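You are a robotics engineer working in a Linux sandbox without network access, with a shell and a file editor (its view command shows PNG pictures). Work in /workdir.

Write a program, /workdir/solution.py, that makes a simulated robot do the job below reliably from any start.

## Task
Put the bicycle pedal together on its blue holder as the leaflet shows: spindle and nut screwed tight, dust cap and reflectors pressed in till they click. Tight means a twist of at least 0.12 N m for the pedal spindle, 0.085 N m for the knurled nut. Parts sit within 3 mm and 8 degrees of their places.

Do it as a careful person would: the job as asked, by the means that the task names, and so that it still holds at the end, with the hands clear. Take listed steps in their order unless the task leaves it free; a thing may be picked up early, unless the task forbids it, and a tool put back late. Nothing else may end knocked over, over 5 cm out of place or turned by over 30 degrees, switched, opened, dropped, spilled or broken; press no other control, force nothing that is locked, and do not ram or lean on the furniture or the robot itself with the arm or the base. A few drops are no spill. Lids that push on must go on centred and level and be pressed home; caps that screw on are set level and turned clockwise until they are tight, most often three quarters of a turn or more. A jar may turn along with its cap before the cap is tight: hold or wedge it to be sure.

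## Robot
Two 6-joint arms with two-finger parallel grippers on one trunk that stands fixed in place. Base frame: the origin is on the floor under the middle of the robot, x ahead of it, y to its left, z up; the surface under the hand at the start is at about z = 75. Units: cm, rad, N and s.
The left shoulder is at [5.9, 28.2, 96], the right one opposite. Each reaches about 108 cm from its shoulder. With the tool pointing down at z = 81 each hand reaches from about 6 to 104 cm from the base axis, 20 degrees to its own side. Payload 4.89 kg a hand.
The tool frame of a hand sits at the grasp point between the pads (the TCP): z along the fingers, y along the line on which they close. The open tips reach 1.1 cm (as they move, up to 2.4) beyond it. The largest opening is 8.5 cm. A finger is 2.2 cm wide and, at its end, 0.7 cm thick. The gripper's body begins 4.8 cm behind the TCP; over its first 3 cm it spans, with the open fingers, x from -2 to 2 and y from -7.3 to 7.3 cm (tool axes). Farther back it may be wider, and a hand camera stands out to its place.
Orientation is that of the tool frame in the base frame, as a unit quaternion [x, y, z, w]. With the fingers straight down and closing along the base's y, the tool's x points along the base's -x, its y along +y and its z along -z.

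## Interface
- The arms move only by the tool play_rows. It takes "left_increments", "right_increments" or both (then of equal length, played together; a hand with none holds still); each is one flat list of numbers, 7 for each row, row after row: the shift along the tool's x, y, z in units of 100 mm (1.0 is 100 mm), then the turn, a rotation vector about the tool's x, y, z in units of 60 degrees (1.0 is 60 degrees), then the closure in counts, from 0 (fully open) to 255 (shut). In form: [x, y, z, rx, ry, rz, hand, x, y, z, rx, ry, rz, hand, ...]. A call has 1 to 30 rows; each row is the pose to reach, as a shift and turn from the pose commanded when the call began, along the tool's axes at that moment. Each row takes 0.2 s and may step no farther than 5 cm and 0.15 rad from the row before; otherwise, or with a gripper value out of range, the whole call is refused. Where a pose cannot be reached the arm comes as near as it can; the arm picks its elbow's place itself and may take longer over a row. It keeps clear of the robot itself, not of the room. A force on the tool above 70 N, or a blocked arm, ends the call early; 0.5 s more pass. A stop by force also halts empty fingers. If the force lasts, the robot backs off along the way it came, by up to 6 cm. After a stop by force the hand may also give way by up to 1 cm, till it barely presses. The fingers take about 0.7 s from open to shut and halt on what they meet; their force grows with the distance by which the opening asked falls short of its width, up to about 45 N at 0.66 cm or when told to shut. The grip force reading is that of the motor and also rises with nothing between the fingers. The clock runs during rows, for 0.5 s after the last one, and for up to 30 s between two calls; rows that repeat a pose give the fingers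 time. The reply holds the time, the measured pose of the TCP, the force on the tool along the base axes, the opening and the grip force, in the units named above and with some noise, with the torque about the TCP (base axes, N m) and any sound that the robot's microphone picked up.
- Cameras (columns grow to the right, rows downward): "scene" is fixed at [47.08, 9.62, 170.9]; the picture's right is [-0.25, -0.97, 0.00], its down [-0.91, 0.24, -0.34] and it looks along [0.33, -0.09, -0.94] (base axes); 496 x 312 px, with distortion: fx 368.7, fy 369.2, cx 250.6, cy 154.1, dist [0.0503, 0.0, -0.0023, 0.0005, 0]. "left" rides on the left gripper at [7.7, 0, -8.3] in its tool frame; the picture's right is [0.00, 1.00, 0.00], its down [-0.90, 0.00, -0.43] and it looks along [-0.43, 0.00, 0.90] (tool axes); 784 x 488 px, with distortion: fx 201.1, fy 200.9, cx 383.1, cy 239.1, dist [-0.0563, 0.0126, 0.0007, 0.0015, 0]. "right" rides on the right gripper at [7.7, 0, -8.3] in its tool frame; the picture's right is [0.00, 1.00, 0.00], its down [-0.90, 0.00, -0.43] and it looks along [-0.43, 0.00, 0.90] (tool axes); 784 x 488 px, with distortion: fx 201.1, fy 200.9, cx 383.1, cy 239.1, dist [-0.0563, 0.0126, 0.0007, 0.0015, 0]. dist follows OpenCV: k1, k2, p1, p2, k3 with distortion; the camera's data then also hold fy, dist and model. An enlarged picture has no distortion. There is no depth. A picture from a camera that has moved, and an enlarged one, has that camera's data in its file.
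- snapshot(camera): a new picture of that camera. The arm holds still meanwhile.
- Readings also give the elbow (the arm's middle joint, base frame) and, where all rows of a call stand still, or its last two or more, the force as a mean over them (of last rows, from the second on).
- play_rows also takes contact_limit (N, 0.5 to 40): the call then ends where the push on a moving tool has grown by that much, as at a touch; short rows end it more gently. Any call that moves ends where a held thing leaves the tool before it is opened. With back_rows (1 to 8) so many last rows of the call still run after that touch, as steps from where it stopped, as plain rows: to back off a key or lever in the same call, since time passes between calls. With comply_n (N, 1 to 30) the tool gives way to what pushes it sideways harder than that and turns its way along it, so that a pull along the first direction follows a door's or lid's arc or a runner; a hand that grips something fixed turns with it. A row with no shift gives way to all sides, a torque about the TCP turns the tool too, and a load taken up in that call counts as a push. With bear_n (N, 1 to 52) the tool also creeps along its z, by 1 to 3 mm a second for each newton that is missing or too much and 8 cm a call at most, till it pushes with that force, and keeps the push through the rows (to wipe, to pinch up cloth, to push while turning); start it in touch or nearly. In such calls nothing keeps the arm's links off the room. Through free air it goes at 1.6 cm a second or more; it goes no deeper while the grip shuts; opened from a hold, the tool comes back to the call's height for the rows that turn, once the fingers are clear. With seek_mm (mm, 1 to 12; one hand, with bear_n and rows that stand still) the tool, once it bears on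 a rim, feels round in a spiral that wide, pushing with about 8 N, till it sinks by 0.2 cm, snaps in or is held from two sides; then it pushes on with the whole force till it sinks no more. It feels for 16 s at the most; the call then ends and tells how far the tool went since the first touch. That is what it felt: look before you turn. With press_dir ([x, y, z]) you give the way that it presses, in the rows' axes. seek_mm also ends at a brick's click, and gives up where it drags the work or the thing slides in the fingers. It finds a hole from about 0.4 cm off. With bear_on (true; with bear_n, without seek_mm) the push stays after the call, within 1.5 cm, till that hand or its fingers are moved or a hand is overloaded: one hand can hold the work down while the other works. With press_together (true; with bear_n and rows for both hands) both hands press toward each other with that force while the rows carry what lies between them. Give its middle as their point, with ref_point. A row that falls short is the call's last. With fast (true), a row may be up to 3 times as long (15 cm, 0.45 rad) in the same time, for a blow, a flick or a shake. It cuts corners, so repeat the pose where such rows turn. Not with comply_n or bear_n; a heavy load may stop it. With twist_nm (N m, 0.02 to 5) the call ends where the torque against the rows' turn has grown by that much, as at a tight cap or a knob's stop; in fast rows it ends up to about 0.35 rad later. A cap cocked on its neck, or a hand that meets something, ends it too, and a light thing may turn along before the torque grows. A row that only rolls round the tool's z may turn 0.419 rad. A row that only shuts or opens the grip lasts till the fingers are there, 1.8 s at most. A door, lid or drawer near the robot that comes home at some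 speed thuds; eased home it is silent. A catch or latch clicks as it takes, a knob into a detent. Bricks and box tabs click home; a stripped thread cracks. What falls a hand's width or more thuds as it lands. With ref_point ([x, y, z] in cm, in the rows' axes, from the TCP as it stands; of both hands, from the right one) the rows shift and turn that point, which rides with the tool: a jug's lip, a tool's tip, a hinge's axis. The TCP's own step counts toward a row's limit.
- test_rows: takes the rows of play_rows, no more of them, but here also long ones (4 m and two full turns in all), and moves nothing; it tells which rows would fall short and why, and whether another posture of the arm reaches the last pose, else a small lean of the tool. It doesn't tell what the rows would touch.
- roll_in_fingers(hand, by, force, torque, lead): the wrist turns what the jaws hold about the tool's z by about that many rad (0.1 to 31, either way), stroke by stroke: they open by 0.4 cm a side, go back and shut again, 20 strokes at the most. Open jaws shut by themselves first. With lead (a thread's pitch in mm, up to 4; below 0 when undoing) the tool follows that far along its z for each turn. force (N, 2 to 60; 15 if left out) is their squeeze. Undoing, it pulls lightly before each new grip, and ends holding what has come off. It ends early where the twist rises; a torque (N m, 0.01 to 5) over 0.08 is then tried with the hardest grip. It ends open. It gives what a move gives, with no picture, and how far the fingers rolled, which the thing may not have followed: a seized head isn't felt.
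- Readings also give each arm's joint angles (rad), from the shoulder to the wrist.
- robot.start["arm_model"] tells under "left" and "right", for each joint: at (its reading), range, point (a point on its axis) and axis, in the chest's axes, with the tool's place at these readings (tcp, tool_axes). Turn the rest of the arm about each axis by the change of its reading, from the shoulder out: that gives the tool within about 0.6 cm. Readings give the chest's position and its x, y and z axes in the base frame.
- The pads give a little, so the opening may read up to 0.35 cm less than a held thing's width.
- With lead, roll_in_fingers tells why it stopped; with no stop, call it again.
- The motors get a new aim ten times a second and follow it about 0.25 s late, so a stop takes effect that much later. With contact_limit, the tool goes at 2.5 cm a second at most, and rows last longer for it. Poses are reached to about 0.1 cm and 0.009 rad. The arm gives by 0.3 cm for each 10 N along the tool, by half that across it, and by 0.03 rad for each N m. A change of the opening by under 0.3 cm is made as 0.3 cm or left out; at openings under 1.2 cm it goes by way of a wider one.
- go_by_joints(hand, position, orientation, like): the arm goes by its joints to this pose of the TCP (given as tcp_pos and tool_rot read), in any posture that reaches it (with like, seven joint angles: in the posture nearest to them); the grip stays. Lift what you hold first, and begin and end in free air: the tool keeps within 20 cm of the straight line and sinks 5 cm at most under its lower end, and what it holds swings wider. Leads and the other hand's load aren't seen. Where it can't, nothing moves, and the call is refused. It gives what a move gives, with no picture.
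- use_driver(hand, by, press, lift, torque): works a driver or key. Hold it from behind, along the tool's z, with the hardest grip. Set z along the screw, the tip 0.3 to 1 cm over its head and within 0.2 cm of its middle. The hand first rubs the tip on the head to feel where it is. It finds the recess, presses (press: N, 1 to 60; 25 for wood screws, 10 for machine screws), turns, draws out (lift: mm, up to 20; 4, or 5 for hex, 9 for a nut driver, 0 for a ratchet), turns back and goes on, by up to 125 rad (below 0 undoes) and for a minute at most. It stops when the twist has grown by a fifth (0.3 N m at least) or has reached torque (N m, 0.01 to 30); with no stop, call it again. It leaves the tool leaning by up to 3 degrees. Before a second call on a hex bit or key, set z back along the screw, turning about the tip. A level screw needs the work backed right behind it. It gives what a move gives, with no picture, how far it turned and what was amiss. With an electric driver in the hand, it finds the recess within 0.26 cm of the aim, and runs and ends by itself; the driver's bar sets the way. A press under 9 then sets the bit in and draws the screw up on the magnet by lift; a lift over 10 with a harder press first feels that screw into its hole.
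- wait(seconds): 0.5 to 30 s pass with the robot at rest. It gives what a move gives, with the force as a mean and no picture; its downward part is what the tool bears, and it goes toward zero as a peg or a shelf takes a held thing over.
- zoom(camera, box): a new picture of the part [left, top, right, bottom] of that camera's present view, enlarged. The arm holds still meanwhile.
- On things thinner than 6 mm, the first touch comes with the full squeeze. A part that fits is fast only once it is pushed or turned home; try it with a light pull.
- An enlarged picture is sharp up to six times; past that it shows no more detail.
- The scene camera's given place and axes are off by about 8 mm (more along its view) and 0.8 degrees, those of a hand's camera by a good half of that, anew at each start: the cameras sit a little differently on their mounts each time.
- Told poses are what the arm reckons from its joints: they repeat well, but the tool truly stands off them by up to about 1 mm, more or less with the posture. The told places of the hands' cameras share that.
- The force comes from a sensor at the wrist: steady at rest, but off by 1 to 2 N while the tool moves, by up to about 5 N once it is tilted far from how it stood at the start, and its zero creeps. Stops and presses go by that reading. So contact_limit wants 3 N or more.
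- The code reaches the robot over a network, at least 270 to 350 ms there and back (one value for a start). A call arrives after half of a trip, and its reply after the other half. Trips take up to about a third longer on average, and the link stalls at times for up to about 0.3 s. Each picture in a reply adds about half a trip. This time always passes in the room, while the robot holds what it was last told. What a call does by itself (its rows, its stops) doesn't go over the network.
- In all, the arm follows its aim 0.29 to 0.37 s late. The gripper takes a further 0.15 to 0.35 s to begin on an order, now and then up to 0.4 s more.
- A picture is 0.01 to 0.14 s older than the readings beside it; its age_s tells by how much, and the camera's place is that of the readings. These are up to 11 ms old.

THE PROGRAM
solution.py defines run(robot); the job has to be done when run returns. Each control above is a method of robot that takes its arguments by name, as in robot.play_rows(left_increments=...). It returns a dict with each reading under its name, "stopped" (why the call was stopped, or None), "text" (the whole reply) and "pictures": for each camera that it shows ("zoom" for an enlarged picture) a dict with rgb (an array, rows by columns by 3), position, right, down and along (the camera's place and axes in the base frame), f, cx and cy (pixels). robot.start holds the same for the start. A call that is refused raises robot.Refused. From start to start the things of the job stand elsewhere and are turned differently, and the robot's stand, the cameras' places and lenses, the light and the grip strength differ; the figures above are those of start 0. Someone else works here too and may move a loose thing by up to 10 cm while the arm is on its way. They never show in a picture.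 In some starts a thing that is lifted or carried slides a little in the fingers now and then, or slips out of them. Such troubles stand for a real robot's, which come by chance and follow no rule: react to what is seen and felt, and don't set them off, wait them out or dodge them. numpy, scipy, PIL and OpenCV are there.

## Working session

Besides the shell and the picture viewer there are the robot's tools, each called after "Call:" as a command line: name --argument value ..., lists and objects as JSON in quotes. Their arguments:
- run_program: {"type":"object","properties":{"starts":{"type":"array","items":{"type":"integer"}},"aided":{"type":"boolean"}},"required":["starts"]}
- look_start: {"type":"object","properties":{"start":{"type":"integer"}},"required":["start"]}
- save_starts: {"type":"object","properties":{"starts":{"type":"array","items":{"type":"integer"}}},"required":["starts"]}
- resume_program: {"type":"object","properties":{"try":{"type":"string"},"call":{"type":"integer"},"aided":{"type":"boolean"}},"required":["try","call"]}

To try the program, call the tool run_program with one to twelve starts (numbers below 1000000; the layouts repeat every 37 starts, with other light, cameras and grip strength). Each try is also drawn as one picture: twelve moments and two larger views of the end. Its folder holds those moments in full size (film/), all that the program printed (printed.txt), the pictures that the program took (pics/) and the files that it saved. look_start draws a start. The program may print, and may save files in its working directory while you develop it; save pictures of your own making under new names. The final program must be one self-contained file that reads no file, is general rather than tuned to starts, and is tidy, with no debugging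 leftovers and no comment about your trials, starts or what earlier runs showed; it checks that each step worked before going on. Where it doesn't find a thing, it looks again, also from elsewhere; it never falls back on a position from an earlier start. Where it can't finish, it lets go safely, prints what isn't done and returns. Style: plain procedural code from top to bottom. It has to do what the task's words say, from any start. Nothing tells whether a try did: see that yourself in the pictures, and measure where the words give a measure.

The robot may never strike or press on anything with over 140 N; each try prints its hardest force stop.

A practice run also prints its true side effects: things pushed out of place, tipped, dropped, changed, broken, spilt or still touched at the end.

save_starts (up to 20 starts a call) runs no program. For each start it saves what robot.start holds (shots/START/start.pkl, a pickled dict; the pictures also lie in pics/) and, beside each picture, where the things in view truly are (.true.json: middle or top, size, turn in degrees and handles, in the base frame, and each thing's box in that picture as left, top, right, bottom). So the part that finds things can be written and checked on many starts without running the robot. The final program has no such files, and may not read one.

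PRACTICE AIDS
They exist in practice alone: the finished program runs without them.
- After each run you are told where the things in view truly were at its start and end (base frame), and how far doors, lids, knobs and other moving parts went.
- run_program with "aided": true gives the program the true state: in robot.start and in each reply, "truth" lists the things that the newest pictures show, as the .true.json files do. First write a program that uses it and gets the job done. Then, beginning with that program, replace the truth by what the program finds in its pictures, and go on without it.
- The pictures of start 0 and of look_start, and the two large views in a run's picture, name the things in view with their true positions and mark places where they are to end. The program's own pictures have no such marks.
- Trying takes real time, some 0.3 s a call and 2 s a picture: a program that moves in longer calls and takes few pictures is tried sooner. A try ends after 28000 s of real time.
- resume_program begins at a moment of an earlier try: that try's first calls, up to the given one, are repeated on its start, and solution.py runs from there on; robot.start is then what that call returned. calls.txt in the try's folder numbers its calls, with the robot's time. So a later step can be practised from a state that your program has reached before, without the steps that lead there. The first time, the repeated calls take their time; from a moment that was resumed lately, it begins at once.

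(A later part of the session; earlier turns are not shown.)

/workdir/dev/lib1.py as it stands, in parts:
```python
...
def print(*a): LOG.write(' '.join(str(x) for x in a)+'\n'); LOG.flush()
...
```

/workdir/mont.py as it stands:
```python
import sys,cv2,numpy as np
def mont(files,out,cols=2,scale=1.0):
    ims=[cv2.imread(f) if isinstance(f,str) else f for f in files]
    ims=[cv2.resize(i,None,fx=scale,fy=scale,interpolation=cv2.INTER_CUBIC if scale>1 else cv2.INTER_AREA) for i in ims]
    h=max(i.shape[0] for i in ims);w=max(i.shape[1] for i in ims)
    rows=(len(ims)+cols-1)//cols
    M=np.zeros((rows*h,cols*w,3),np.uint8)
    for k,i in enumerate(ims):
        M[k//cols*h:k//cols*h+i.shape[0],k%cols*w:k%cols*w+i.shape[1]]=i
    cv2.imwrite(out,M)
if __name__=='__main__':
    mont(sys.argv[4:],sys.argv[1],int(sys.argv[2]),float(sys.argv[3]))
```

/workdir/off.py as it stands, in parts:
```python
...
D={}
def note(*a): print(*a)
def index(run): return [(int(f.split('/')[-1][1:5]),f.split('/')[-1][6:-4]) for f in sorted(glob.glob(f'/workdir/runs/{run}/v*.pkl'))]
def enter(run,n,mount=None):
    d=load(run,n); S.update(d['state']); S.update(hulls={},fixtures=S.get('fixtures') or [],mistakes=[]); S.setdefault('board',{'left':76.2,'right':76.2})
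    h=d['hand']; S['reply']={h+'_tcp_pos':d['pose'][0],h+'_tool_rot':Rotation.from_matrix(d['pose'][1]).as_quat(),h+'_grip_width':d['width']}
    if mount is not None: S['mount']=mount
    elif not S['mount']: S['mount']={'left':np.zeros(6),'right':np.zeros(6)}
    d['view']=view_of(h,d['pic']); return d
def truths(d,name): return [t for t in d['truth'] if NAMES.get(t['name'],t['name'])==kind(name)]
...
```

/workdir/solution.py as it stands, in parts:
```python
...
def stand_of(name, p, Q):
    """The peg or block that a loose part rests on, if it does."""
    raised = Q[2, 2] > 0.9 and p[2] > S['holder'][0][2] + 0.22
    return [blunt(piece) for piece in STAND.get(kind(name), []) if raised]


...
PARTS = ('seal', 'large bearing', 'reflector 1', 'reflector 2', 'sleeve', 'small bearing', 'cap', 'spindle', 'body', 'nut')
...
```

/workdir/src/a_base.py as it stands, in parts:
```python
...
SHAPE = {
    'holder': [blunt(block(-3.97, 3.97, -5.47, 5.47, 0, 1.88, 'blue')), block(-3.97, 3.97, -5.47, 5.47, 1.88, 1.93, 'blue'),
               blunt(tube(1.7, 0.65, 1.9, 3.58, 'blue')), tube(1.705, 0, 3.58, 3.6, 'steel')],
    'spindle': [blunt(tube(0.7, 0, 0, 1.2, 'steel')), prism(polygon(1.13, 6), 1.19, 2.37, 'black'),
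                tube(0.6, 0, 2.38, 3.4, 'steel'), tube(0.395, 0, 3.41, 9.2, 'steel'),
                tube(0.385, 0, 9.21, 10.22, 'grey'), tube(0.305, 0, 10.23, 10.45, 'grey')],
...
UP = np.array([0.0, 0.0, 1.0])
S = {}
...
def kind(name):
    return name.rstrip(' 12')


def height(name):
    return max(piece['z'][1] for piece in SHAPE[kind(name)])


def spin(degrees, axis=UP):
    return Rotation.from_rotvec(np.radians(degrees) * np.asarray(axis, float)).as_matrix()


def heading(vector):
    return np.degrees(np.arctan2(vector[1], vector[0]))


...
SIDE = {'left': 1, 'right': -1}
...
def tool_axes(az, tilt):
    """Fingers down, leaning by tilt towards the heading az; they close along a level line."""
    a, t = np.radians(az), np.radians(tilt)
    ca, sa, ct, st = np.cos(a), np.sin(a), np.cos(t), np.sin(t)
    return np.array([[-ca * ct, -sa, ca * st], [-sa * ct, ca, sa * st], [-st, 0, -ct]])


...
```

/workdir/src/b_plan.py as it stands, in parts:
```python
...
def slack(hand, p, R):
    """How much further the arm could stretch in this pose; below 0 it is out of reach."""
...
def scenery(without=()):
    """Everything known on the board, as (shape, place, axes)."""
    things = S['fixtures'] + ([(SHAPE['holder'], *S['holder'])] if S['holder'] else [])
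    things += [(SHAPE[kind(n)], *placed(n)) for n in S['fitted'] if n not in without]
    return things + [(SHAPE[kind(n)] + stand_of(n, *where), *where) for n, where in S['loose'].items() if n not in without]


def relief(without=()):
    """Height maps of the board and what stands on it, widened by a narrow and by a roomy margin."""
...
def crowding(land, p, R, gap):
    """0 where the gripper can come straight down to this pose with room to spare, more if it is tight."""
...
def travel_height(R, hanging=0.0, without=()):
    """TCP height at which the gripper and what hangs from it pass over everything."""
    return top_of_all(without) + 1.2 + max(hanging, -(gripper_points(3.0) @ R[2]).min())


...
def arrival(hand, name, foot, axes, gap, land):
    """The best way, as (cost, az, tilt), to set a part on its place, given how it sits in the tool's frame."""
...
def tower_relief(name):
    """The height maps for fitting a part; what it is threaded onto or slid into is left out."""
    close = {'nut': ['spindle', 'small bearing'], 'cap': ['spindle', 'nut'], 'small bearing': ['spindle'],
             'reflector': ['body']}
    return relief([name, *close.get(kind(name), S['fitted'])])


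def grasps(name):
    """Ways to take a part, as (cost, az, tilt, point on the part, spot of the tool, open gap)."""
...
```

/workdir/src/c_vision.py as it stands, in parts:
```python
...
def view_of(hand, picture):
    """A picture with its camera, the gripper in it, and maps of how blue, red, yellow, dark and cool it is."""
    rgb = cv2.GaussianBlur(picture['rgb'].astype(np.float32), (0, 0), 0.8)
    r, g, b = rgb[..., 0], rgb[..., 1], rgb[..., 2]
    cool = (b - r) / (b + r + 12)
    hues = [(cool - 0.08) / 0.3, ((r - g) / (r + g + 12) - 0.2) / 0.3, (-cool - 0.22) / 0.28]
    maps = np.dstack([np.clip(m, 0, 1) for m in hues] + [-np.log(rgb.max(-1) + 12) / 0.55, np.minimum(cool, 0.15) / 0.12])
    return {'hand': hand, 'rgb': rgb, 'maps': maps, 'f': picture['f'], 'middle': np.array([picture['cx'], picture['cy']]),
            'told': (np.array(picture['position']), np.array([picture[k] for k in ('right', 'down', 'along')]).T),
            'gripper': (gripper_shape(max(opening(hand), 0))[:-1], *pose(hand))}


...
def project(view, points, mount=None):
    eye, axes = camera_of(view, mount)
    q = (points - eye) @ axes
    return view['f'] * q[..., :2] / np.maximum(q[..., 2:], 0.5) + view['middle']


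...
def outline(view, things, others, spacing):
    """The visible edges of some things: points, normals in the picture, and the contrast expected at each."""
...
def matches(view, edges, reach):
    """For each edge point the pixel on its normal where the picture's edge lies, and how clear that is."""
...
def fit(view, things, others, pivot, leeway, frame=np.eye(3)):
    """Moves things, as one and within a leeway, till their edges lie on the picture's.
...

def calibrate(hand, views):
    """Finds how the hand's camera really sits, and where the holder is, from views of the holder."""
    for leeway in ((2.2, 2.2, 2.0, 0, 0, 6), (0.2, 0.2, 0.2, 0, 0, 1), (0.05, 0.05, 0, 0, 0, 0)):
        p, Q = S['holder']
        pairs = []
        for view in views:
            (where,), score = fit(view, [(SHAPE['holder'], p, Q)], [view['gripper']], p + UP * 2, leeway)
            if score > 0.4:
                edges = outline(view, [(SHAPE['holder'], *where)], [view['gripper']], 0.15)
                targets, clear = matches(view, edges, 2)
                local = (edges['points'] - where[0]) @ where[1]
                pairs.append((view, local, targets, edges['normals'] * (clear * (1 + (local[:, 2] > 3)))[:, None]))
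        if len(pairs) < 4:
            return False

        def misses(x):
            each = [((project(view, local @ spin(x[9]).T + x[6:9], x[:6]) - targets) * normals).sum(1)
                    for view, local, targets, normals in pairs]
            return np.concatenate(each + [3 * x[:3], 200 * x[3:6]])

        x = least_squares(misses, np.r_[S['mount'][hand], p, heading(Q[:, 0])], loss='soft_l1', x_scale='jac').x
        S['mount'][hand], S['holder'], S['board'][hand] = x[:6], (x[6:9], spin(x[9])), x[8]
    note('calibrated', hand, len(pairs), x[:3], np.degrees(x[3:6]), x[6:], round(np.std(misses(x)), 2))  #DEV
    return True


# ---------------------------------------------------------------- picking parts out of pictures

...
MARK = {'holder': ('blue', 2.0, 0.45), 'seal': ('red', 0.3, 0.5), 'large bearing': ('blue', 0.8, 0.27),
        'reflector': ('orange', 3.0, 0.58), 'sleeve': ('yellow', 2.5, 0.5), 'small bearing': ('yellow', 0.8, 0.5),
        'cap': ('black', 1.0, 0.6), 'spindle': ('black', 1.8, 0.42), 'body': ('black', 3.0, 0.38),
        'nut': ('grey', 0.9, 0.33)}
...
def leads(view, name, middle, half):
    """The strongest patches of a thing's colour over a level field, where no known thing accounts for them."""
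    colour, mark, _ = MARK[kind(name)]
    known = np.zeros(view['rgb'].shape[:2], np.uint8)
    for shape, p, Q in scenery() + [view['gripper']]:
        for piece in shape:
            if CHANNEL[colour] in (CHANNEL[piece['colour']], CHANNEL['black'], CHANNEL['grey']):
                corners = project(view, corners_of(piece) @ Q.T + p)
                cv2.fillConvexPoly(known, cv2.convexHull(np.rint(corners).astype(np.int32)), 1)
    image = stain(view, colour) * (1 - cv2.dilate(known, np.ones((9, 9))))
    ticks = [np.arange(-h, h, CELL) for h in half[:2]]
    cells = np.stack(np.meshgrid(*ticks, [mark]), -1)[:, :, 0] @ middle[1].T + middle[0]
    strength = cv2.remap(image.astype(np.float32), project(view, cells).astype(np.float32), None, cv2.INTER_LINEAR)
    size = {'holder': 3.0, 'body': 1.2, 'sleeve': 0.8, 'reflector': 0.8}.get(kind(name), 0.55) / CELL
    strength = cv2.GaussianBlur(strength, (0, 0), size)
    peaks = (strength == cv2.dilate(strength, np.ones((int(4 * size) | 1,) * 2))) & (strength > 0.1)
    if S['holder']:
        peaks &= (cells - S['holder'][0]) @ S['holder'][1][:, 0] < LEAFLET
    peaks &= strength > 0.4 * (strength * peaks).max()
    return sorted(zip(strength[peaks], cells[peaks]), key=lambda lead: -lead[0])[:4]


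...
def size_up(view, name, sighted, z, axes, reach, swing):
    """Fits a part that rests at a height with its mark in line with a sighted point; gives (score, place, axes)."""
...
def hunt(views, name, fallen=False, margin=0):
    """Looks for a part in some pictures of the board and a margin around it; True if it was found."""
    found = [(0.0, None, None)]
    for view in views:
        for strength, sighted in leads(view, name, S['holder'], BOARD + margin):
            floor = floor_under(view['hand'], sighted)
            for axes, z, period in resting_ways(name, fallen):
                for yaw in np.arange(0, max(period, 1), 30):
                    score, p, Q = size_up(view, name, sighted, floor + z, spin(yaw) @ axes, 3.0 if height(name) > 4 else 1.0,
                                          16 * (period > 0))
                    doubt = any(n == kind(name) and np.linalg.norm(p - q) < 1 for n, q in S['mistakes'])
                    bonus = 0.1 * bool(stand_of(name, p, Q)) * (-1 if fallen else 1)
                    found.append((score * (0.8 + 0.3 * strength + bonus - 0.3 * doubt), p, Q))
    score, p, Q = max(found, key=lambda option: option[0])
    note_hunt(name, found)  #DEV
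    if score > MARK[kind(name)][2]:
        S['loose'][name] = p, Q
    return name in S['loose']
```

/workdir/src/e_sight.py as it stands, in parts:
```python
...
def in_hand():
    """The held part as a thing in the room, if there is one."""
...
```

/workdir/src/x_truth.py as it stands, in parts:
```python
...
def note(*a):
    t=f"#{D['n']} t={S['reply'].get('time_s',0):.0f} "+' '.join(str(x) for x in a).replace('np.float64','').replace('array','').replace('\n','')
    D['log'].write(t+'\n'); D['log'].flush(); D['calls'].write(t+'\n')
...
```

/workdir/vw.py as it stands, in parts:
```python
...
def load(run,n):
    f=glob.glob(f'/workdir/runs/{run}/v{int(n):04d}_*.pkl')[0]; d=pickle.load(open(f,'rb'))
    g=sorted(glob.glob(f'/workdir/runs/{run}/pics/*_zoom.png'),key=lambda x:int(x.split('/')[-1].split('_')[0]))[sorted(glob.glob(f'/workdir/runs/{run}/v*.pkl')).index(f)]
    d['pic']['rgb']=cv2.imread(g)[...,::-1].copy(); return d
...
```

```bash
cd /workdir; for s in 0 2 4 5 9 11 13 14; do echo "== $s"; grep -E " set |twisted|fitted (seal|sleeve|cap|nut|large|small|spindle|refl)|pressed|yaw error" runs/023_start$s/log.txt | sed 's/[()]//g; s/t=[0-9]* //; s/enough [0-9.]* //' | cut -c1-110 | awk '/fitted/{sub(/[a-z ]*:\[.*\]/,"")}1' | head -48 | paste -sd'|' | sed 's/  */ /g'; done
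```

```text
== 0
#54 set spindle 0, 0 foot 3.19 [ 0.31 -0.87 1.1 ]|#56 twisted in spindle 3.17|#58 fitted spindle 0.59 [-0.04 0.01 3.29] 95.3 z79.4 y-115 t0|#107 fitted spindle 0.58 [0. 0. 2.52] 103.0 z78.6 y-47 t0|#133 set seal 0, 0 foot 4.86 [-1.3 2.4 6.8]|#137 fitted seal 0.66 [-0.24 -0.09 5.21] 89.7 z81.0 y-90 t0|#151 set large bearing 0, 0 foot 5.8 [-0.58 -0.01 0.4 ]|#153 twisted in large bearing 5.17|#157 fitted large bearing 0.91 [0.04 0. 5.22] 89.7 z81.4 y-96 t0|#163 pressed large bearing 'left', 0.0, 25 -0.01 False|#181 set sleeve 0, 0 foot 6.04 [-2.2 0.5 5.7]|#185 fitted sleeve 0.45 [-0.03 -0.01 6.04] 89.6 z82.2 y-132 t0|#200 set body 0, 0 foot 5.29 [ 0.02 -1.49 5. ]|#218 set small bearing 0, 0 foot 12.72 [-0.72 -0.05 1.8 ]|#220 twisted in small bearing 12.21|#224 fitted small bearing 0.92 [ 0.01 0.02 12.29] 89.5 z88.5 y-115 t1|#232 pressed small bearing 'left', 0.0, 0 -0.18 False|#251 set nut 0, 0 foot 12.67 [0.64 0.01 0.8 ]|#253 twisted in nut 12.65|#256 fitted nut 0.55 [-0.04 -0.02 12.78] 89.7 z88.8 y-95 t0|#324 pressed nut 'left', 0.0, 0 0.01 False|#340 set cap 0, 0 foot 11.61 [0.2 0.5 1.9]|#343 fitted cap 0.75 [ 0.09 -0.02 11.54] 89.3 z87.7 y-161 t0|#352 pressed cap 'left', 0.0, 0 -0.08 True|#359 body yaw error 0.2
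== 2
#54 set spindle 0, 0 foot 3.16 [0.6 0.23 0.3 ]|#56 twisted in spindle 3.13|#58 fitted spindle 0.58 [-0.04 0. 3.2 ] 95.3 z79.4 y-115 t0|#111 fitted spindle 0.52 [0. 0. 2.49] 105.9 z78.6 y-43 t0|#150 set seal 0, 0 foot 4.82 [ 2.3 -0.9 5.4]|#153 fitted seal 0.69 [-0.17 0.03 5.13] 89.6 z81.0 y-90 t0|#167 set large bearing 0, 0 foot 5.75 [-0.08 -0.53 0.9 ]|#169 twisted in large bearing 5.09|#173 fitted large bearing 0.89 [ 0.14 -0.07 5.17] 89.6 z81.4 y-94 t1|#179 pressed large bearing 'left', 0.0, 25 -0.05 False|#198 set sleeve 0, 0 foot 9.15 [3.6 0.3 1.9]|#200 set sleeve 0.12, 0 foot 6.06 [ 6.5 -0.1 1.4]|#203 fitted sleeve 0.5 [ 0.05 -0.04 5.94] 89.6 z82.2 y167 t0
== 4
#54 set spindle 0, 0 foot 3.18 [ 0.49 -0.75 -0.2 ]|#56 twisted in spindle 3.16|#58 fitted spindle 0.5 [-0.08 0. 3.25] 146.3 z79.4 y-121 t0|#108 fitted spindle 0.56 [0. 0. 2.51] 161.1 z78.6 y-49 t0|#138 set seal 0, 0 foot 4.88 [-1.2 -0.2 6.2]|#142 fitted seal 0.65 [-0.28 -0.01 5.24] 89.4 z81.0 y-90 t0|#156 set large bearing 0, 0 foot 5.75 [-0.57 -0.59 -0.8 ]|#158 twisted in large bearing 5.13|#162 fitted large bearing 0.87 [-0.14 0.09 5.89] 89.6 z81.9 y-96 t4|#171 pressed large bearing 'left', 0.0, 25 -0.12 False|#189 set sleeve 0, 0 foot 6.03 [-1.4 0.8 5.5]|#193 fitted sleeve 0.32 [-0.03 -0.06 6.88] 89.4 z82.2 y150 t0|#197 fitted sleeve 0.44 [-0.07 -0.02 6.15] 89.4 z82.2 y150 t0|#211 set body 0, 0 foot 5.26 [-1.53 0.04 0.5 ]|#228 set small bearing 0, 0 foot 12.75 [ 0.62 -0.93 -0.9 ]|#230 twisted in small bearing 11.27|#234 fitted small bearing 0.85 [ 0.02 -0.05 11.6 ] 89.0 z87.7 y-97 t0|#240 pressed small bearing 'left', 0.0, 0 -0.08 False|#259 set nut 0, 0 foot 12.68 [ 0.81 -1.28 -0.2 ]|#261 twisted in nut 12.63|#264 fitted nut 0.53 [-0.07 0.01 12.78] 90.0 z88.8 y-94 t0|#333 pressed nut 'left', 0.0, 0 -0.1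 False|#348 set cap 0, 0 foot 11.63 [1.4 0. 0.9]|#351 fitted cap 0.68 [ 0.14 -0.02 11.47] 88.8 z87.7 y-105 t0|#357 pressed cap 'left', 0.0, 0 -0.09 True|#363 body yaw error -3.9|#373 body yaw error -0.4|#388 set reflector 1 0, 0 foot 7.48 [ 0.1 0.5 -0.3]|#391 fitted reflector 1 0.4 [-0.19 -4.45 7.33] 89.5 z82.4 y-91 t0|#396 pressed reflector 1 'right', -0.46821646701664577, 0 -0.1 True
== 5
#52 set spindle 0, 0 foot 3.22 [-0.26 0.15 0.8 ]|#54 twisted in spindle 3.2|#56 fitted spindle 0.51 [-0.01 0.06 3.23] 98.6 z79.4 y-113 t0|#107 fitted spindle 0.48 [0. 0. 2.54] 109.3 z78.6 y-40 t0|#139 set seal 0, 0 foot 5.86 [ 0.6 1.3 10.7]|#142 set seal 0.12, 0 foot 5.12 [-1. 2.4 1.9]|#145 fitted seal 0.65 [-0.21 0.01 5.2 ] 89.5 z81.0 y-88 t0|#159 set large bearing 0, 0 foot 5.77 [0.03 0.45 1.1 ]|#161 twisted in large bearing 5.31|#165 fitted large bearing 0.86 [-0.02 0.02 5.68] 89.6 z81.7 y-98 t3|#172 pressed large bearing 'left', 0.0, 25 0.04 False|#190 set sleeve 0, 0 foot 6.03 [-0.7 0.2 0.3]|#193 fitted sleeve 0.38 [-0.01 0.05 6.03] 89.5 z82.2 y55 t0|#207 set body 0, 0 foot 5.27 [-0.8 -0.2 4. ]|#224 set small bearing 0, 0 foot 12.77 [ 0.59 0.82 -0.1 ]|#226 twisted in small bearing 12.15|#230 fitted small bearing 0.92 [ 0.1 -0.01 12.07] 89.4 z88.2 y-115 t0|#237 pressed small bearing 'left', 0.0, 0 0.01 False|#255 set nut 0, 0 foot 12.7 [-0.02 1.17 1. ]|#257 twisted in nut 12.68|#260 fitted nut 0.52 [-0.06 0.11 12.79] 89.5 z88.8 y-87 t0|#338 pressed nut 'left', 0.0, 0 -0.06 False|#353 set cap 0, 0 foot 11.41 [0.1 1.1 5.4]|#357 fitted cap 0.73 [ 0.18 -0.01 11.37] 89.5 z87.7 y98 t0|#363 pressed cap 'left', 0.0, 0 -0.06 True|#369 body yaw error -0.0|#385 set reflector 1 0, 0 foot 9.57 [0.1 0.3 6.3]|#388 set reflector 1 0.12, 0 foot 9.59 [0.1 0.6 6.2]|#391 set reflector 1 -0.12, 0 foot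 9.57 [0.39 1. 6.1 ]|#394 set reflector 1 0.25, 0 foot 9.59 [0.3 0.3 5.8]|#397 set reflector 1 -0.25, 0 foot 9.57 [0.4 0.8 6.8]|#400 set reflector 1 0.0, 0.15 foot 9.58 [ 0.11 -1.5 7.4 ]|#403 set reflector 1 0.0, -0.15 foot 9.58 [-0.2 0.7 7.3]|#411 set reflector 1 0, 0 foot 9.54 [0.41 0.7 6.3 ]|#414 set reflector 1 0.12, 0 foot 9.56 [0. 0.4 7.8]|#417 set reflector 1 -0.12, 0 foot 9.57 [0.2 0.2 5.7]|#420 set reflector 1 0.25, 0 foot 9.55 [-0.1 0.2 5.5]|#423 set reflector 1 -0.25, 0 foot 9.55 [0.1 0.4 7.2]|#426 set reflector 1 0.0, 0.15 foot 9.55 [-0.42 -1.7 5.7 ]|#429 set reflector 1 0.0, -0.15 foot 9.56 [0.01 0.7 6.1 ]|#437 set reflector 1 0, 0 foot 9.56 [-0.11 -0.2 6. ]|#440 set reflector 1 -0.12, 0 foot 9.55 [0.42 0.59 5.8 ]|#443 set reflector 1 0.12, 0 foot 9.55 [-0.04 -1.1 5.9 ]|#446 set reflector 1 -0.25, 0 foot 9.56 [0.31 0.39 7.4 ]|#449 set reflector 1 0.25, 0 foot 9.57 [0.31 0.39 6.3 ]|#452 set reflector 1 -0.0, 0.15 foot 9.56 [-0.04 -1.2 5.4 ]|#455 set reflector 1 -0.0, -0.15 foot 9.54 [-0.08 0.5 7.5 ]|#463 set reflector 1 0, 0 foot 9.55 [0.22 0.39 6.3 ]
== 9
#54 set spindle 0, 0 foot 3.17 [0.25 0.43 0.5 ]|#56 twisted in spindle 3.15|#58 fitted spindle 0.53 [-0.04 0.02 3.14] 95.4 z79.4 y-114 t0|#106 fitted spindle 0.53 [0. 0. 2.5] 104.6 z78.6 y-43 t0|#137 set seal 0, 0 foot 5.72 [ 0.6 -0.3 8.8]|#140 set seal 0.12, 0 foot 5.74 [ 0.5 -0.2 10.4]|#143 set seal -0.12, 0 foot 5.64 [-2. 1.5 9.1]|#146 set seal 0.25, 0 foot 4.9 [-0.7 0.3 1.5]|#149 fitted seal 0.66 [-0.15 0.05 5.1 ] 89.4 z81.0 y-93 t0|#163 set large bearing 0, 0 foot 5.72 [-1.3 0.75 1.9 ]|#165 twisted in large bearing 5.22|#169 fitted large bearing 0.85 [0.06 0.07 5.19] 89.5 z81.4 y-96 t0|#175 pressed large bearing 'left', 0.0, 25 -0.08 False|#193 set sleeve 0, 0 foot 12.39 [-2.3 1.6 9.3]|#196 set sleeve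 -0.12, 0 foot 12.36 [-0.5 0.8 8.8]|#199 set sleeve 0.12, 0 foot 10.44 [3.5 0. 4.1]|#201 set sleeve -0.25, 0 foot 6.06 [ 5.3 -2.4 -2.4]|#204 fitted sleeve 0.51 [-0.18 0.04 6.11] 89.5 z82.2 y35 t0|#219 set body 0, 0 foot 5.24 [1. 0.7 3.8]|#237 set small bearing 0, 0 foot 12.59 [ 0.17 -0.1 -0.1 ]|#239 twisted in small bearing 11.18|#243 fitted small bearing 0.87 [ 0.05 0.04 11.16] 89.1 z87.4 y-115 t0|#249 pressed small bearing 'left', 0.0, 0 -0.15 False|#267 set nut 0, 0 foot 12.53 [-0.17 -0.1 0.7 ]|#269 twisted in nut 12.54|#272 fitted nut 0.44 [-0.12 -0.02 12.73] 89.7 z88.8 y-90 t0|#343 pressed nut 'left', 0.0, 0 -0.14 False|#359 set cap 0, 0 foot 11.54 [-0.68 -0.39 7.9 ]|#363 fitted cap 0.71 [ 0.23 0.1 11.34] 89.5 z87.7 y-39 t0|#371 pressed cap 'left', 0.0, 0 0.01 True|#377 body yaw error 0.3
== 11
#56 set spindle 0, 0 foot 3.19 [-0.41 -0.03 0.6 ]|#58 twisted in spindle 3.19|#60 fitted spindle 0.51 [-0.05 0.04 3.24] 77.2 z79.4 y-135 t0|#113 fitted spindle 0.58 [0. 0. 2.51] 85.0 z78.6 y-65 t0|#142 set seal 0, 0 foot 4.9 [-0.4 1. 6.5]|#146 fitted seal 0.66 [-0.23 0. 5.11] 89.5 z81.0 y-91 t0|#160 set large bearing 0, 0 foot 5.77 [-0.11 1.22 1.2 ]|#162 twisted in large bearing 5.17|#166 fitted large bearing 0.91 [0.01 0.01 5.29] 89.5 z81.4 y-111 t1|#172 pressed large bearing 'left', 0.0, 25 -0.02 False|#189 set sleeve 0, 0 foot 6.04 [-0.4 2.6 5.8]|#193 fitted sleeve 0.41 [0.06 0.03 5.93] 89.8 z82.2 y-88 t1|#208 set body 0, 0 foot 5.73 [ 1. -0.29 8.8 ]|#210 set body 0.12, 0 foot 5.07 [1. 0.81 0.2 ]|#227 set small bearing 0, 0 foot 12.74 [-0.06 -0.31 1.6 ]|#229 twisted in small bearing 12.17|#233 fitted small bearing 0.93 [ 0.06 0.02 12.15] 89.6 z88.4 y-115 t1|#240 pressed small bearing 'right', 0.0, 0 -0.05 False|#258 set nut 0, 0 foot 12.62 [-1.24 0.25 1.3 ]|#260 twisted in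 nut 12.6|#263 fitted nut 0.52 [-0.08 0.09 12.74] 89.6 z88.8 y-115 t0|#328 pressed nut 'right', 0.0, 0 -0.03 False|#343 set cap 0, 0 foot 11.43 [-0.2 -0.4 6.5]|#347 fitted cap 0.72 [ 0.12 -0. 11.42] 89.6 z87.7 y-130 t0|#354 pressed cap 'right', 0.0, 0 -0.04 True|#361 body yaw error -0.2|#375 set reflector 1 0, 0 foot 7.44 [ 0.4 -0.2 0.4]|#378 fitted reflector 1 0.71 [ 0.18 -4.42 5.6 ] 89.7 z82.4 y-91 t0|#383 pressed reflector 1 'right', -0.33524413107750206, 0 -0.13 True
== 13
#54 set spindle 0, 0 foot 3.26 [0.36 0.34 0.4 ]|#56 twisted in spindle 3.24|#58 fitted spindle 0.54 [0.02 0.04 3.37] 135.8 z79.4 y-136 t0|#111 fitted spindle 0.52 [0. 0. 2.56] 144.7 z78.6 y-64 t0|#150 set seal 0, 0 foot 5.88 [-1.3 3.4 10.5]|#153 set seal -0.12, 0 foot 5.04 [-0.1 6.2 4.6]|#157 fitted seal 0.65 [-0.26 0.03 5.21] 89.9 z81.0 y-90 t0|#171 set large bearing 0, 0 foot 5.83 [1.17 0.83 0.7 ]|#173 twisted in large bearing 5.35|#177 fitted large bearing 0.91 [ 0.11 -0.07 5.66] 90.0 z81.9 y-96 t1|#186 pressed large bearing 'left', 0.0, 25 0.05 False|#204 set sleeve 0, 0 foot 6.09 [-0.2 1.1 7. ]|#208 fitted sleeve 0.38 [-0.12 0.08 6.23] 90.0 z82.2 y-79 t0|#223 set body 0, 0 foot 5.29 [-0.7 0.2 5.4]|#241 set small bearing 0, 0 foot 12.77 [-0.71 0.18 0.5 ]|#243 twisted in small bearing 12.29|#247 fitted small bearing 0.93 [ 0.03 -0. 12.34] 89.7 z88.4 y-115 t1|#254 pressed small bearing 'right', 0.0, 0 0.06 False|#272 set nut 0, 0 foot 12.69 [-0.33 0.42 0.6 ]|#274 twisted in nut 12.67|#277 fitted nut 0.61 [-0.07 0.02 12.78] 89.7 z88.8 y-114 t0|#348 pressed nut 'right', 0.0, 0 0.05 False|#363 set cap 0, 0 foot 11.6 [-0.7 -0.2 1.1]|#366 fitted cap 0.74 [ 0.1 0.08 11.54] 89.5 z87.7 y44 t0|#372 pressed cap 'right', 0.0, 0 0.07 True|#378 body yaw error -0.7|#392 set reflector 1 0, 0 foot 7.5 [-0.4 -0.3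 -0.1]|#395 fitted reflector 1 0.68 [ 0.17 -4.4 6.06] 90.3 z82.4 y-89 t0|#400 pressed reflector 1 'right', 0.30823910669977295, 0 -0.06 True|#417 set reflector 2 0, 0 foot 7.5 [-0.3 -0.1 -0.3]|#420 fitted reflector 2 0.27 [-0.59 4.36 7.31] 90.9 z82.4 y-90 t0|#424 fitted reflector 2 0.69 [0.15 4.48 6.06] 90.4 z82.4 y-90 t0|#430 pressed reflector 2 'left', 0.4355119885138947, 0 0.19 True|#436 body yaw error -0.1
== 14
#62 set spindle 0, 0 foot 3.25 [1.01 0.34 1.3 ]|#64 twisted in spindle 3.23|#66 fitted spindle 0.53 [0.02 0.03 3.31] 95.4 z79.4 y-115 t0|#114 fitted spindle 0.53 [0. 0. 2.56] 107.2 z78.6 y-41 t0|#145 set seal 0, 0 foot 4.94 [-1.4 0.6 8. ]|#149 fitted seal 0.63 [-0.29 0.01 5.3 ] 89.8 z81.0 y-89 t0
```

```bash
cd /workdir; cat > t10.py <<'E'
from off import *
run='023_start2'
n=index(run)[-1][0]; d=enter(run,n); S['busy']='left'
S['fitted']['sleeve']=(np.array([0,0,6.0]),np.eye(3))
name='body'
p,Q=S['loose'][name]; print(p,heading(Q[:,0]))
here,there=relief([name]),tower_relief(name)
for cost,az,tilt,point,spot,gap in grasps(name):
    if gap<3.9: continue
    R=tool_axes(az,tilt); tcp=point-R@spot; zh=travel_height(R,tcp[2]-p[2],[name])
    for hand in SIDE:
        sl=slack(hand,tcp,R); s2=slack(hand,np.r_[tcp[:2],zh],R)
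        if min(sl,s2)>-1.5: print(hand,round(az),tilt,round(sl,1),round(s2,1),crowding(here,tcp,R,gap),arrival(hand,name,R.T@(p-tcp),R.T@Q,gap,there))
# white balance
for s in (2,3,4,5,8,9,10,11,12,13,14,15):
    run=f'022_start{s}'; ns=[n for n,t in index(run) if t=='overlook']
    print(s,[ (lambda m:(m/m[1])[::2].round(2))(np.median(load(run,n)['pic']['rgb'].reshape(-1,3),0)) for n in ns[:5]])
E
python3 t10.py | sed 's/array//g; s/np.float64//g'
```

```text
[ 99.79 -12.06  76.2 ] 109.56539987867241
right -40 40 0.1 -1.3 0.0 ((inf), (-60.408719104161506), (40.0))
right -40 45 0.5 -0.6 0.0 ((inf), (-60.408719104161506), (45.0))
right 80 45 0.3 -1.2 inf ((1.19182561791677), (59.59128089583851), (45.0))
left -40 50 -0.7 -1.0 0.0 ((1.2081743820832302), (-60.408719104161506), (50.0))
right -40 50 0.7 0.0 0.0 ((inf), (-60.408719104161506), (50.0))
right 80 50 0.8 -0.5 inf ((1.19182561791677), (59.59128089583851), (50.0))
2 [([1.08, 0.84]), ([1.08, 0.84]), ([1.09, 0.85]), ([1.07, 0.88]), ([1.05, 0.88])]
3 [([1.09, 0.81]), ([1.1 , 0.82]), ([1.1 , 0.83]), ([1.11, 0.82]), ([1.1 , 0.82])]
4 [([1.13, 0.8 ]), ([1.13, 0.8 ]), ([1.14, 0.81]), ([1.11, 0.82]), ([1.1 , 0.84])]
5 [([1.07, 0.87]), ([1.07, 0.87]), ([1.08, 0.88]), ([1.06, 0.85]), ([1.06, 0.86])]
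8 [([1.09, 0.88]), ([1.08, 0.86]), ([1.09, 0.88]), ([1.1 , 0.84]), ([1.08, 0.86])]
9 [([1.09, 0.85]), ([1.1 , 0.84]), ([1.09, 0.85]), ([1.03, 0.88]), ([1.01, 0.88])]
10 [([1.06, 0.87]), ([1.08, 0.88]), ([1.07, 0.88]), ([1.09, 0.85]), ([1.08, 0.86])]
11 [([1.07, 0.89]), ([1.07, 0.89]), ([1.07, 0.91]), ([1.08, 0.85]), ([1.06, 0.85])]
12 [([1.09, 0.86]), ([1.1 , 0.86]), ([1.09, 0.88]), ([1.06, 0.88]), ([1.05, 0.89])]
13 [([1.14, 0.8 ]), ([1.15, 0.81]), ([1.15, 0.82]), ([1.14, 0.82]), ([1.12, 0.83])]
14 [([1.08, 0.87]), ([1.09, 0.87]), ([1.08, 0.89]), ([1.18, 0.8 ]), ([1.16, 0.81])]
15 [([1.04, 0.83]), ([1.05, 0.82]), ([1.04, 0.83]), ([1.1 , 0.78]), ([1.08, 0.79])]
```

```bash
cd /workdir; python3 - <<'E'
f='src/c_vision.py'; s=open(f).read()
old=s[s.index("def calibrate(hand, views):"):s.index("# ---------------------------------------------------------------- picking parts")]
new='''def calibrate(hand, views, leeway):
    """Finds how the hand's camera really sits, and where the holder is, from views of the holder."""
    p, Q = S['holder']
    pairs = []
    for view in views:
        (where,), score = fit(view, [(SHAPE['holder'], p, Q)], [view['gripper']], p + UP * 2, leeway)
        if score > 0.4:
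            edges = outline(view, [(SHAPE['holder'], *where)], [view['gripper']], 0.15)
            targets, clear = matches(view, edges, 2)
            local = (edges['points'] - where[0]) @ where[1]
            pairs.append((view, local, targets, edges['normals'] * (clear * (1 + (local[:, 2] > 3)))[:, None]))
    if len(pairs) < 4:
        return False

    def place(x):
        return np.r_[x[6:8], S['board'].get(hand, x[8])], spin(x[9])

    def misses(x):
        p, Q = place(x)
        each = [((project(view, local @ Q.T + p, x[:6]) - targets) * normals).sum(1) for view, local, targets, normals in pairs]
        return np.concatenate(each + [3 * x[:3], 200 * x[3:6], [x[8] - p[2]]])

    x = least_squares(misses, np.r_[S['mount'][hand], p, heading(Q[:, 0])], loss='soft_l1', x_scale='jac').x
    S['mount'][hand], S['holder'] = x[:6], place(x)
    note('calibrated', hand, len(pairs), x[:3], np.degrees(x[3:6]), x[6:], round(np.std(misses(x)), 2))  #DEV
    return True


'''
s=s.replace(old,new)
s=s.replace('''    rgb = cv2.GaussianBlur(picture['rgb'].astype(np.float32), (0, 0), 0.8)
''','''    if hand not in S['tint']:
        wood = np.median(picture['rgb'].reshape(-1, 3), axis=0) + 1
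        S['tint'][hand] = np.clip([1.07, 1, 0.87] / (wood / wood[1]), 0.88, 1.12)
    rgb = cv2.GaussianBlur((picture['rgb'] * S['tint'][hand]).astype(np.float32), (0, 0), 0.8)
''')
s=s.replace("hues = [(cool - 0.08) / 0.3,","hues = [(cool - 0.06) / 0.3,")
open(f,'w').write(s)
f='off.py'; s=open(f).read()
s=s.replace("    d['view']=view_of(h,d['pic']); return d","""    if D.get('tintrun')!=run:
        D['tintrun']=run; S['tint']={}; S['last seen']={}
        for m,t in index(run)[:16]:
            if t=='overlook':
                e=load(run,m); wood=np.median(e['pic']['rgb'].reshape(-1,3),axis=0)+1
                S['tint'].setdefault(e['hand'],np.clip([1.07,1,0.87]/(wood/wood[1]),0.88,1.12))
    d['view']=view_of(h,d['pic']); return d""")
open(f,'w').write(s)
E
cat > t11.py <<'E'
from off import *
import off
from multiprocessing import Pool
def job(run):
    out=[]
    off.note=lambda *a:None
    idx=index(run); res={}
    for mode in (0,1):
        M={'left':np.zeros(6),'right':np.zeros(6)}; B={}
        for h in SIDE:
            ds=[d for d in (enter(run,n,M) for n,t in idx if t=='gauge') if d['hand']==h]
            S['holder']=ds[0]['state']['holder']; S['board']={}; vs=[d['view'] for d in ds]
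            calibrate(h,vs,(2.2,2.2,2,0,0,6))
            if mode: S['board'][h]=76.2
            calibrate(h,vs,(.2,.2,.2,0,0,1)); calibrate(h,vs,(.05,.05,0,0,0,0)); B[h]=S['holder'][0][2]
        E=[];F=[]
        for n,t in idx:
            if t=='sight_tower':
                d=enter(run,n,M); p,Q=S['holder']; p=np.r_[p[:2],B[d['hand']]]; v=d['view']; tr=truths(d,'holder')
                if not tr: continue
                others=scenery()[len(S['fixtures'])+1:]+in_hand()+[v['gripper']]
                (w,),sc=fit(v,[(SHAPE['holder'],p,Q)],others,p+2*UP,(.4,.4,0.02*(1-mode),0,0,3))
                E.append(w[0]+1.8*UP-tr[0]['centre'])
            if t=='sight':
                d=enter(run,n,M); name=d['name']; tr=truths(d,name)
                if kind(name) in('reflector','body','spindle') or not tr: continue
                tr=tr[0]; p=np.r_[tr['centre'][:2],tr['foot_top_z'][0]-76.2+B[d['hand']]]; S['board']=B
                sc,q,_=size_up(d['view'],name,p+UP*MARK[name][1],p[2],np.eye(3),0.5,0)
                F.append(q+UP*height(name)/2-tr['centre'])
        out.append(f"tower {np.mean(E,0)} rms {np.sqrt(np.mean(np.square(E),0))} sight {np.mean(F,0)} rms {np.sqrt(np.mean(np.square(F),0))}")
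    return run+'\n  '+'\n  '.join(out)
with Pool(8) as P:
    for r in P.map(job,[f'023_start{s}' for s in (0,2,4,5,9,11,13,14)]): print(r)
E
nproc; time OMP_NUM_THREADS=1 python3 t11.py
```

```text
2
023_start0
  tower [-0.08  0.08  0.07] rms [0.09 0.09 0.08] sight [-0.03  0.07  0.05] rms [0.03 0.08 0.05]
  tower [-0.08  0.09  0.  ] rms [0.08 0.1  0.  ] sight [ 0.03  0.07 -0.  ] rms [0.04 0.07 0.02]
023_start2
  tower [0.11 0.07 0.14] rms [0.11 0.08 0.15] sight [0.15 0.06 0.1 ] rms [0.15 0.06 0.1 ]
  tower [0.15 0.1  0.  ] rms [0.15 0.1  0.  ] sight [ 0.29  0.04 -0.01] rms [0.3  0.06 0.01]
023_start4
  tower [-0.02  0.    0.22] rms [0.05 0.07 0.23] sight [-0.02 -0.07  0.21] rms [0.07 0.09 0.21]
  tower [-0.01  0.02  0.  ] rms [0.06 0.05 0.  ] sight [ 0.17 -0.06 -0.  ] rms [0.18 0.07 0.02]
023_start5
  tower [-0.05 -0.09  0.08] rms [0.06 0.12 0.1 ] sight [-0.05 -0.1   0.07] rms [0.06 0.1  0.07]
  tower [-0.05 -0.09  0.  ] rms [0.06 0.12 0.  ] sight [ 0.01 -0.1  -0.  ] rms [0.04 0.11 0.02]
023_start9
  tower [0.09 0.16 0.25] rms [0.14 0.19 0.25] sight [0.07 0.14 0.19] rms [0.11 0.18 0.2 ]
  tower [0.1 0.2 0. ] rms [0.16 0.23 0.  ] sight [ 0.26  0.15 -0.  ] rms [0.31 0.19 0.02]
023_start11
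  tower [ 0.06 -0.01  0.14] rms [0.07 0.05 0.16] sight [0.07 0.05 0.1 ] rms [0.08 0.06 0.1 ]
  tower [0.08 0.   0.  ] rms [0.09 0.02 0.  ] sight [ 0.16  0.04 -0.  ] rms [0.18 0.06 0.02]
023_start13
  tower [ 0.01  0.04 -0.02] rms [0.05 0.07 0.07] sight [ 0.08  0.04 -0.03] rms [0.09 0.06 0.06]
  tower [0.   0.04 0.  ] rms [0.04 0.08 0.  ] sight [ 0.08  0.04 -0.  ] rms [0.12 0.06 0.02]
023_start14
  tower [-0.03 -0.09  0.02] rms [0.04 0.1  0.04] sight [-0.01 -0.03  0.03] rms [0.01 0.03 0.03]
  tower [-0.03 -0.09  0.  ] rms [0.04 0.09 0.  ] sight [ 0.05 -0.03 -0.01] rms [0.05 0.03 0.01]
real	0m56.435s
user	1m47.576s
sys	0m3.301s
```

```bash
cd /workdir; python3 - <<'E'
f='src/c_vision.py'; s=open(f).read()
prev=open('runs/023_start0/solution.py').read()
a="def calibrate(hand, views"; b="# ---------------------------------------------------------------- picking parts"
s=s.replace(s[s.index(a):s.index(b)],prev[prev.index(a):prev.index(b)])
s=s.replace("(strength > 0.1)","(strength > 0.06)")
s=s.replace("""                    bonus = 0.1 * bool(stand_of(name, p, Q)) * (-1 if fallen else 1)
""","""                    bonus = 0.1 * bool(stand_of(name, p, Q)) * (-1 if name in S['last seen'] else 1)
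""")
open(f,'w').write(s)
E
cat > t12.py <<'E'
from off import *
import off
from multiprocessing import Pool
def job(run):
    idx=index(run); out=[]
    def nh(name,found):
        sc,p,Q=max(found,key=lambda f:f[0])
        if p is None: out.append(name[:5]+' none'); return
        w=max([f for f in found[1:] if np.linalg.norm(f[1][:2]-p[:2])>2.5],key=lambda f:f[0],default=(0,p))
        out.append(f"{name[:5]} {sc:.2f}/{w[0]:.2f}"+(f" z{p[2]-S['holder'][0][2]:.1f}" if 'bear' in name or name=='nut' else ''))
    off.note_hunt=nh; off.note=lambda *a:None
    M={'left':np.zeros(6),'right':np.zeros(6)}; B={}
    for h in ('right','left'):
        ds=[d for d in (enter(run,n,M) for n,t in idx if t=='gauge') if d['hand']==h]
        S['holder']=ds[0]['state']['holder']; S['board']=B; calibrate(h,[d['view'] for d in ds]); H=S['holder']
    vs=[enter(run,n,M)['view'] for n in [n for n,t in idx if t=='overlook'][1:5]]
    S['holder']=H; S['board']=B; S['loose']={}
    for name in PARTS: hunt(vs,name)
    return run[4:]+' '+' | '.join(out)
with Pool(2) as P:
    for r in P.map(job,[f'022_start{s}' for s in (4,5,9,10,13,14,15)]+['023_start14']): print(r)
E
time OMP_NUM_THREADS=1 python3 t12.py
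```

```text
start4 seal 0.92/0.00 | large 0.60/0.02 z0.8 | refle 0.95/0.94 | refle 0.94/0.63 | sleev 0.73/0.25 | small 0.78/0.00 z0.6 | cap 0.84/0.60 | spind 0.71/0.51 | body 0.64/0.35 | nut 0.71/0.11 z0.4
start5 seal 0.91/0.00 | large 0.54/0.03 z0.8 | refle 0.96/0.95 | refle 0.95/0.66 | sleev 0.71/0.00 | small 0.75/0.27 z0.8 | cap 0.88/0.53 | spind 0.71/0.48 | body 0.64/0.34 | nut 0.55/0.11 z0.6
start9 seal 0.94/0.00 | large 0.63/0.03 z0.8 | refle 0.93/0.89 | refle 0.89/0.62 | sleev 0.74/0.22 | small 0.70/0.00 z0.8 | cap 0.84/0.51 | spind 0.74/0.46 | body 0.60/0.28 | nut 0.51/0.00 z0.4
start10 seal 0.91/0.00 | large 0.71/0.03 z0.8 | refle 0.97/0.95 | refle 0.95/0.66 | sleev 0.70/0.19 | small 0.80/0.00 z0.8 | cap 0.72/0.57 | spind 0.76/0.65 | body 0.58/0.31 | nut 0.48/0.11 z0.6
start13 seal 0.95/0.00 | large 0.78/0.01 z0.8 | refle 0.94/0.91 | refle 0.91/0.61 | sleev 0.79/0.00 | small 0.62/0.35 z0.8 | cap 0.86/0.50 | spind 0.80/0.57 | body 0.67/0.29 | nut 0.66/0.17 z0.5
start14 seal 0.91/0.00 | large 0.57/0.02 z0.8 | refle 0.97/0.95 | refle 0.95/0.66 | sleev 0.69/0.24 | small 0.82/0.30 z0.7 | cap 0.94/0.54 | spind 0.73/0.42 | body 0.65/0.56 | nut 0.54/0.13 z0.5
start15 seal 0.94/0.00 | large 0.71/0.03 z0.8 | refle 0.96/0.94 | refle 0.94/0.61 | sleev 0.78/0.25 | small 0.83/0.37 z0.8 | cap 0.93/0.58 | spind 0.76/0.32 | body 0.70/0.31 | nut 0.63/0.13 z0.6
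start14 seal 0.91/0.00 | large 0.54/0.02 z0.8 | refle 0.97/0.95 | refle 0.95/0.67 | sleev 0.68/0.25 | small 0.82/0.24 z0.8 | cap 0.93/0.45 | spind 0.72/0.43 | body 0.64/0.36 | nut 0.55/0.12 z0.6
real	1m10.779s
user	2m15.588s
sys	0m3.453s
```

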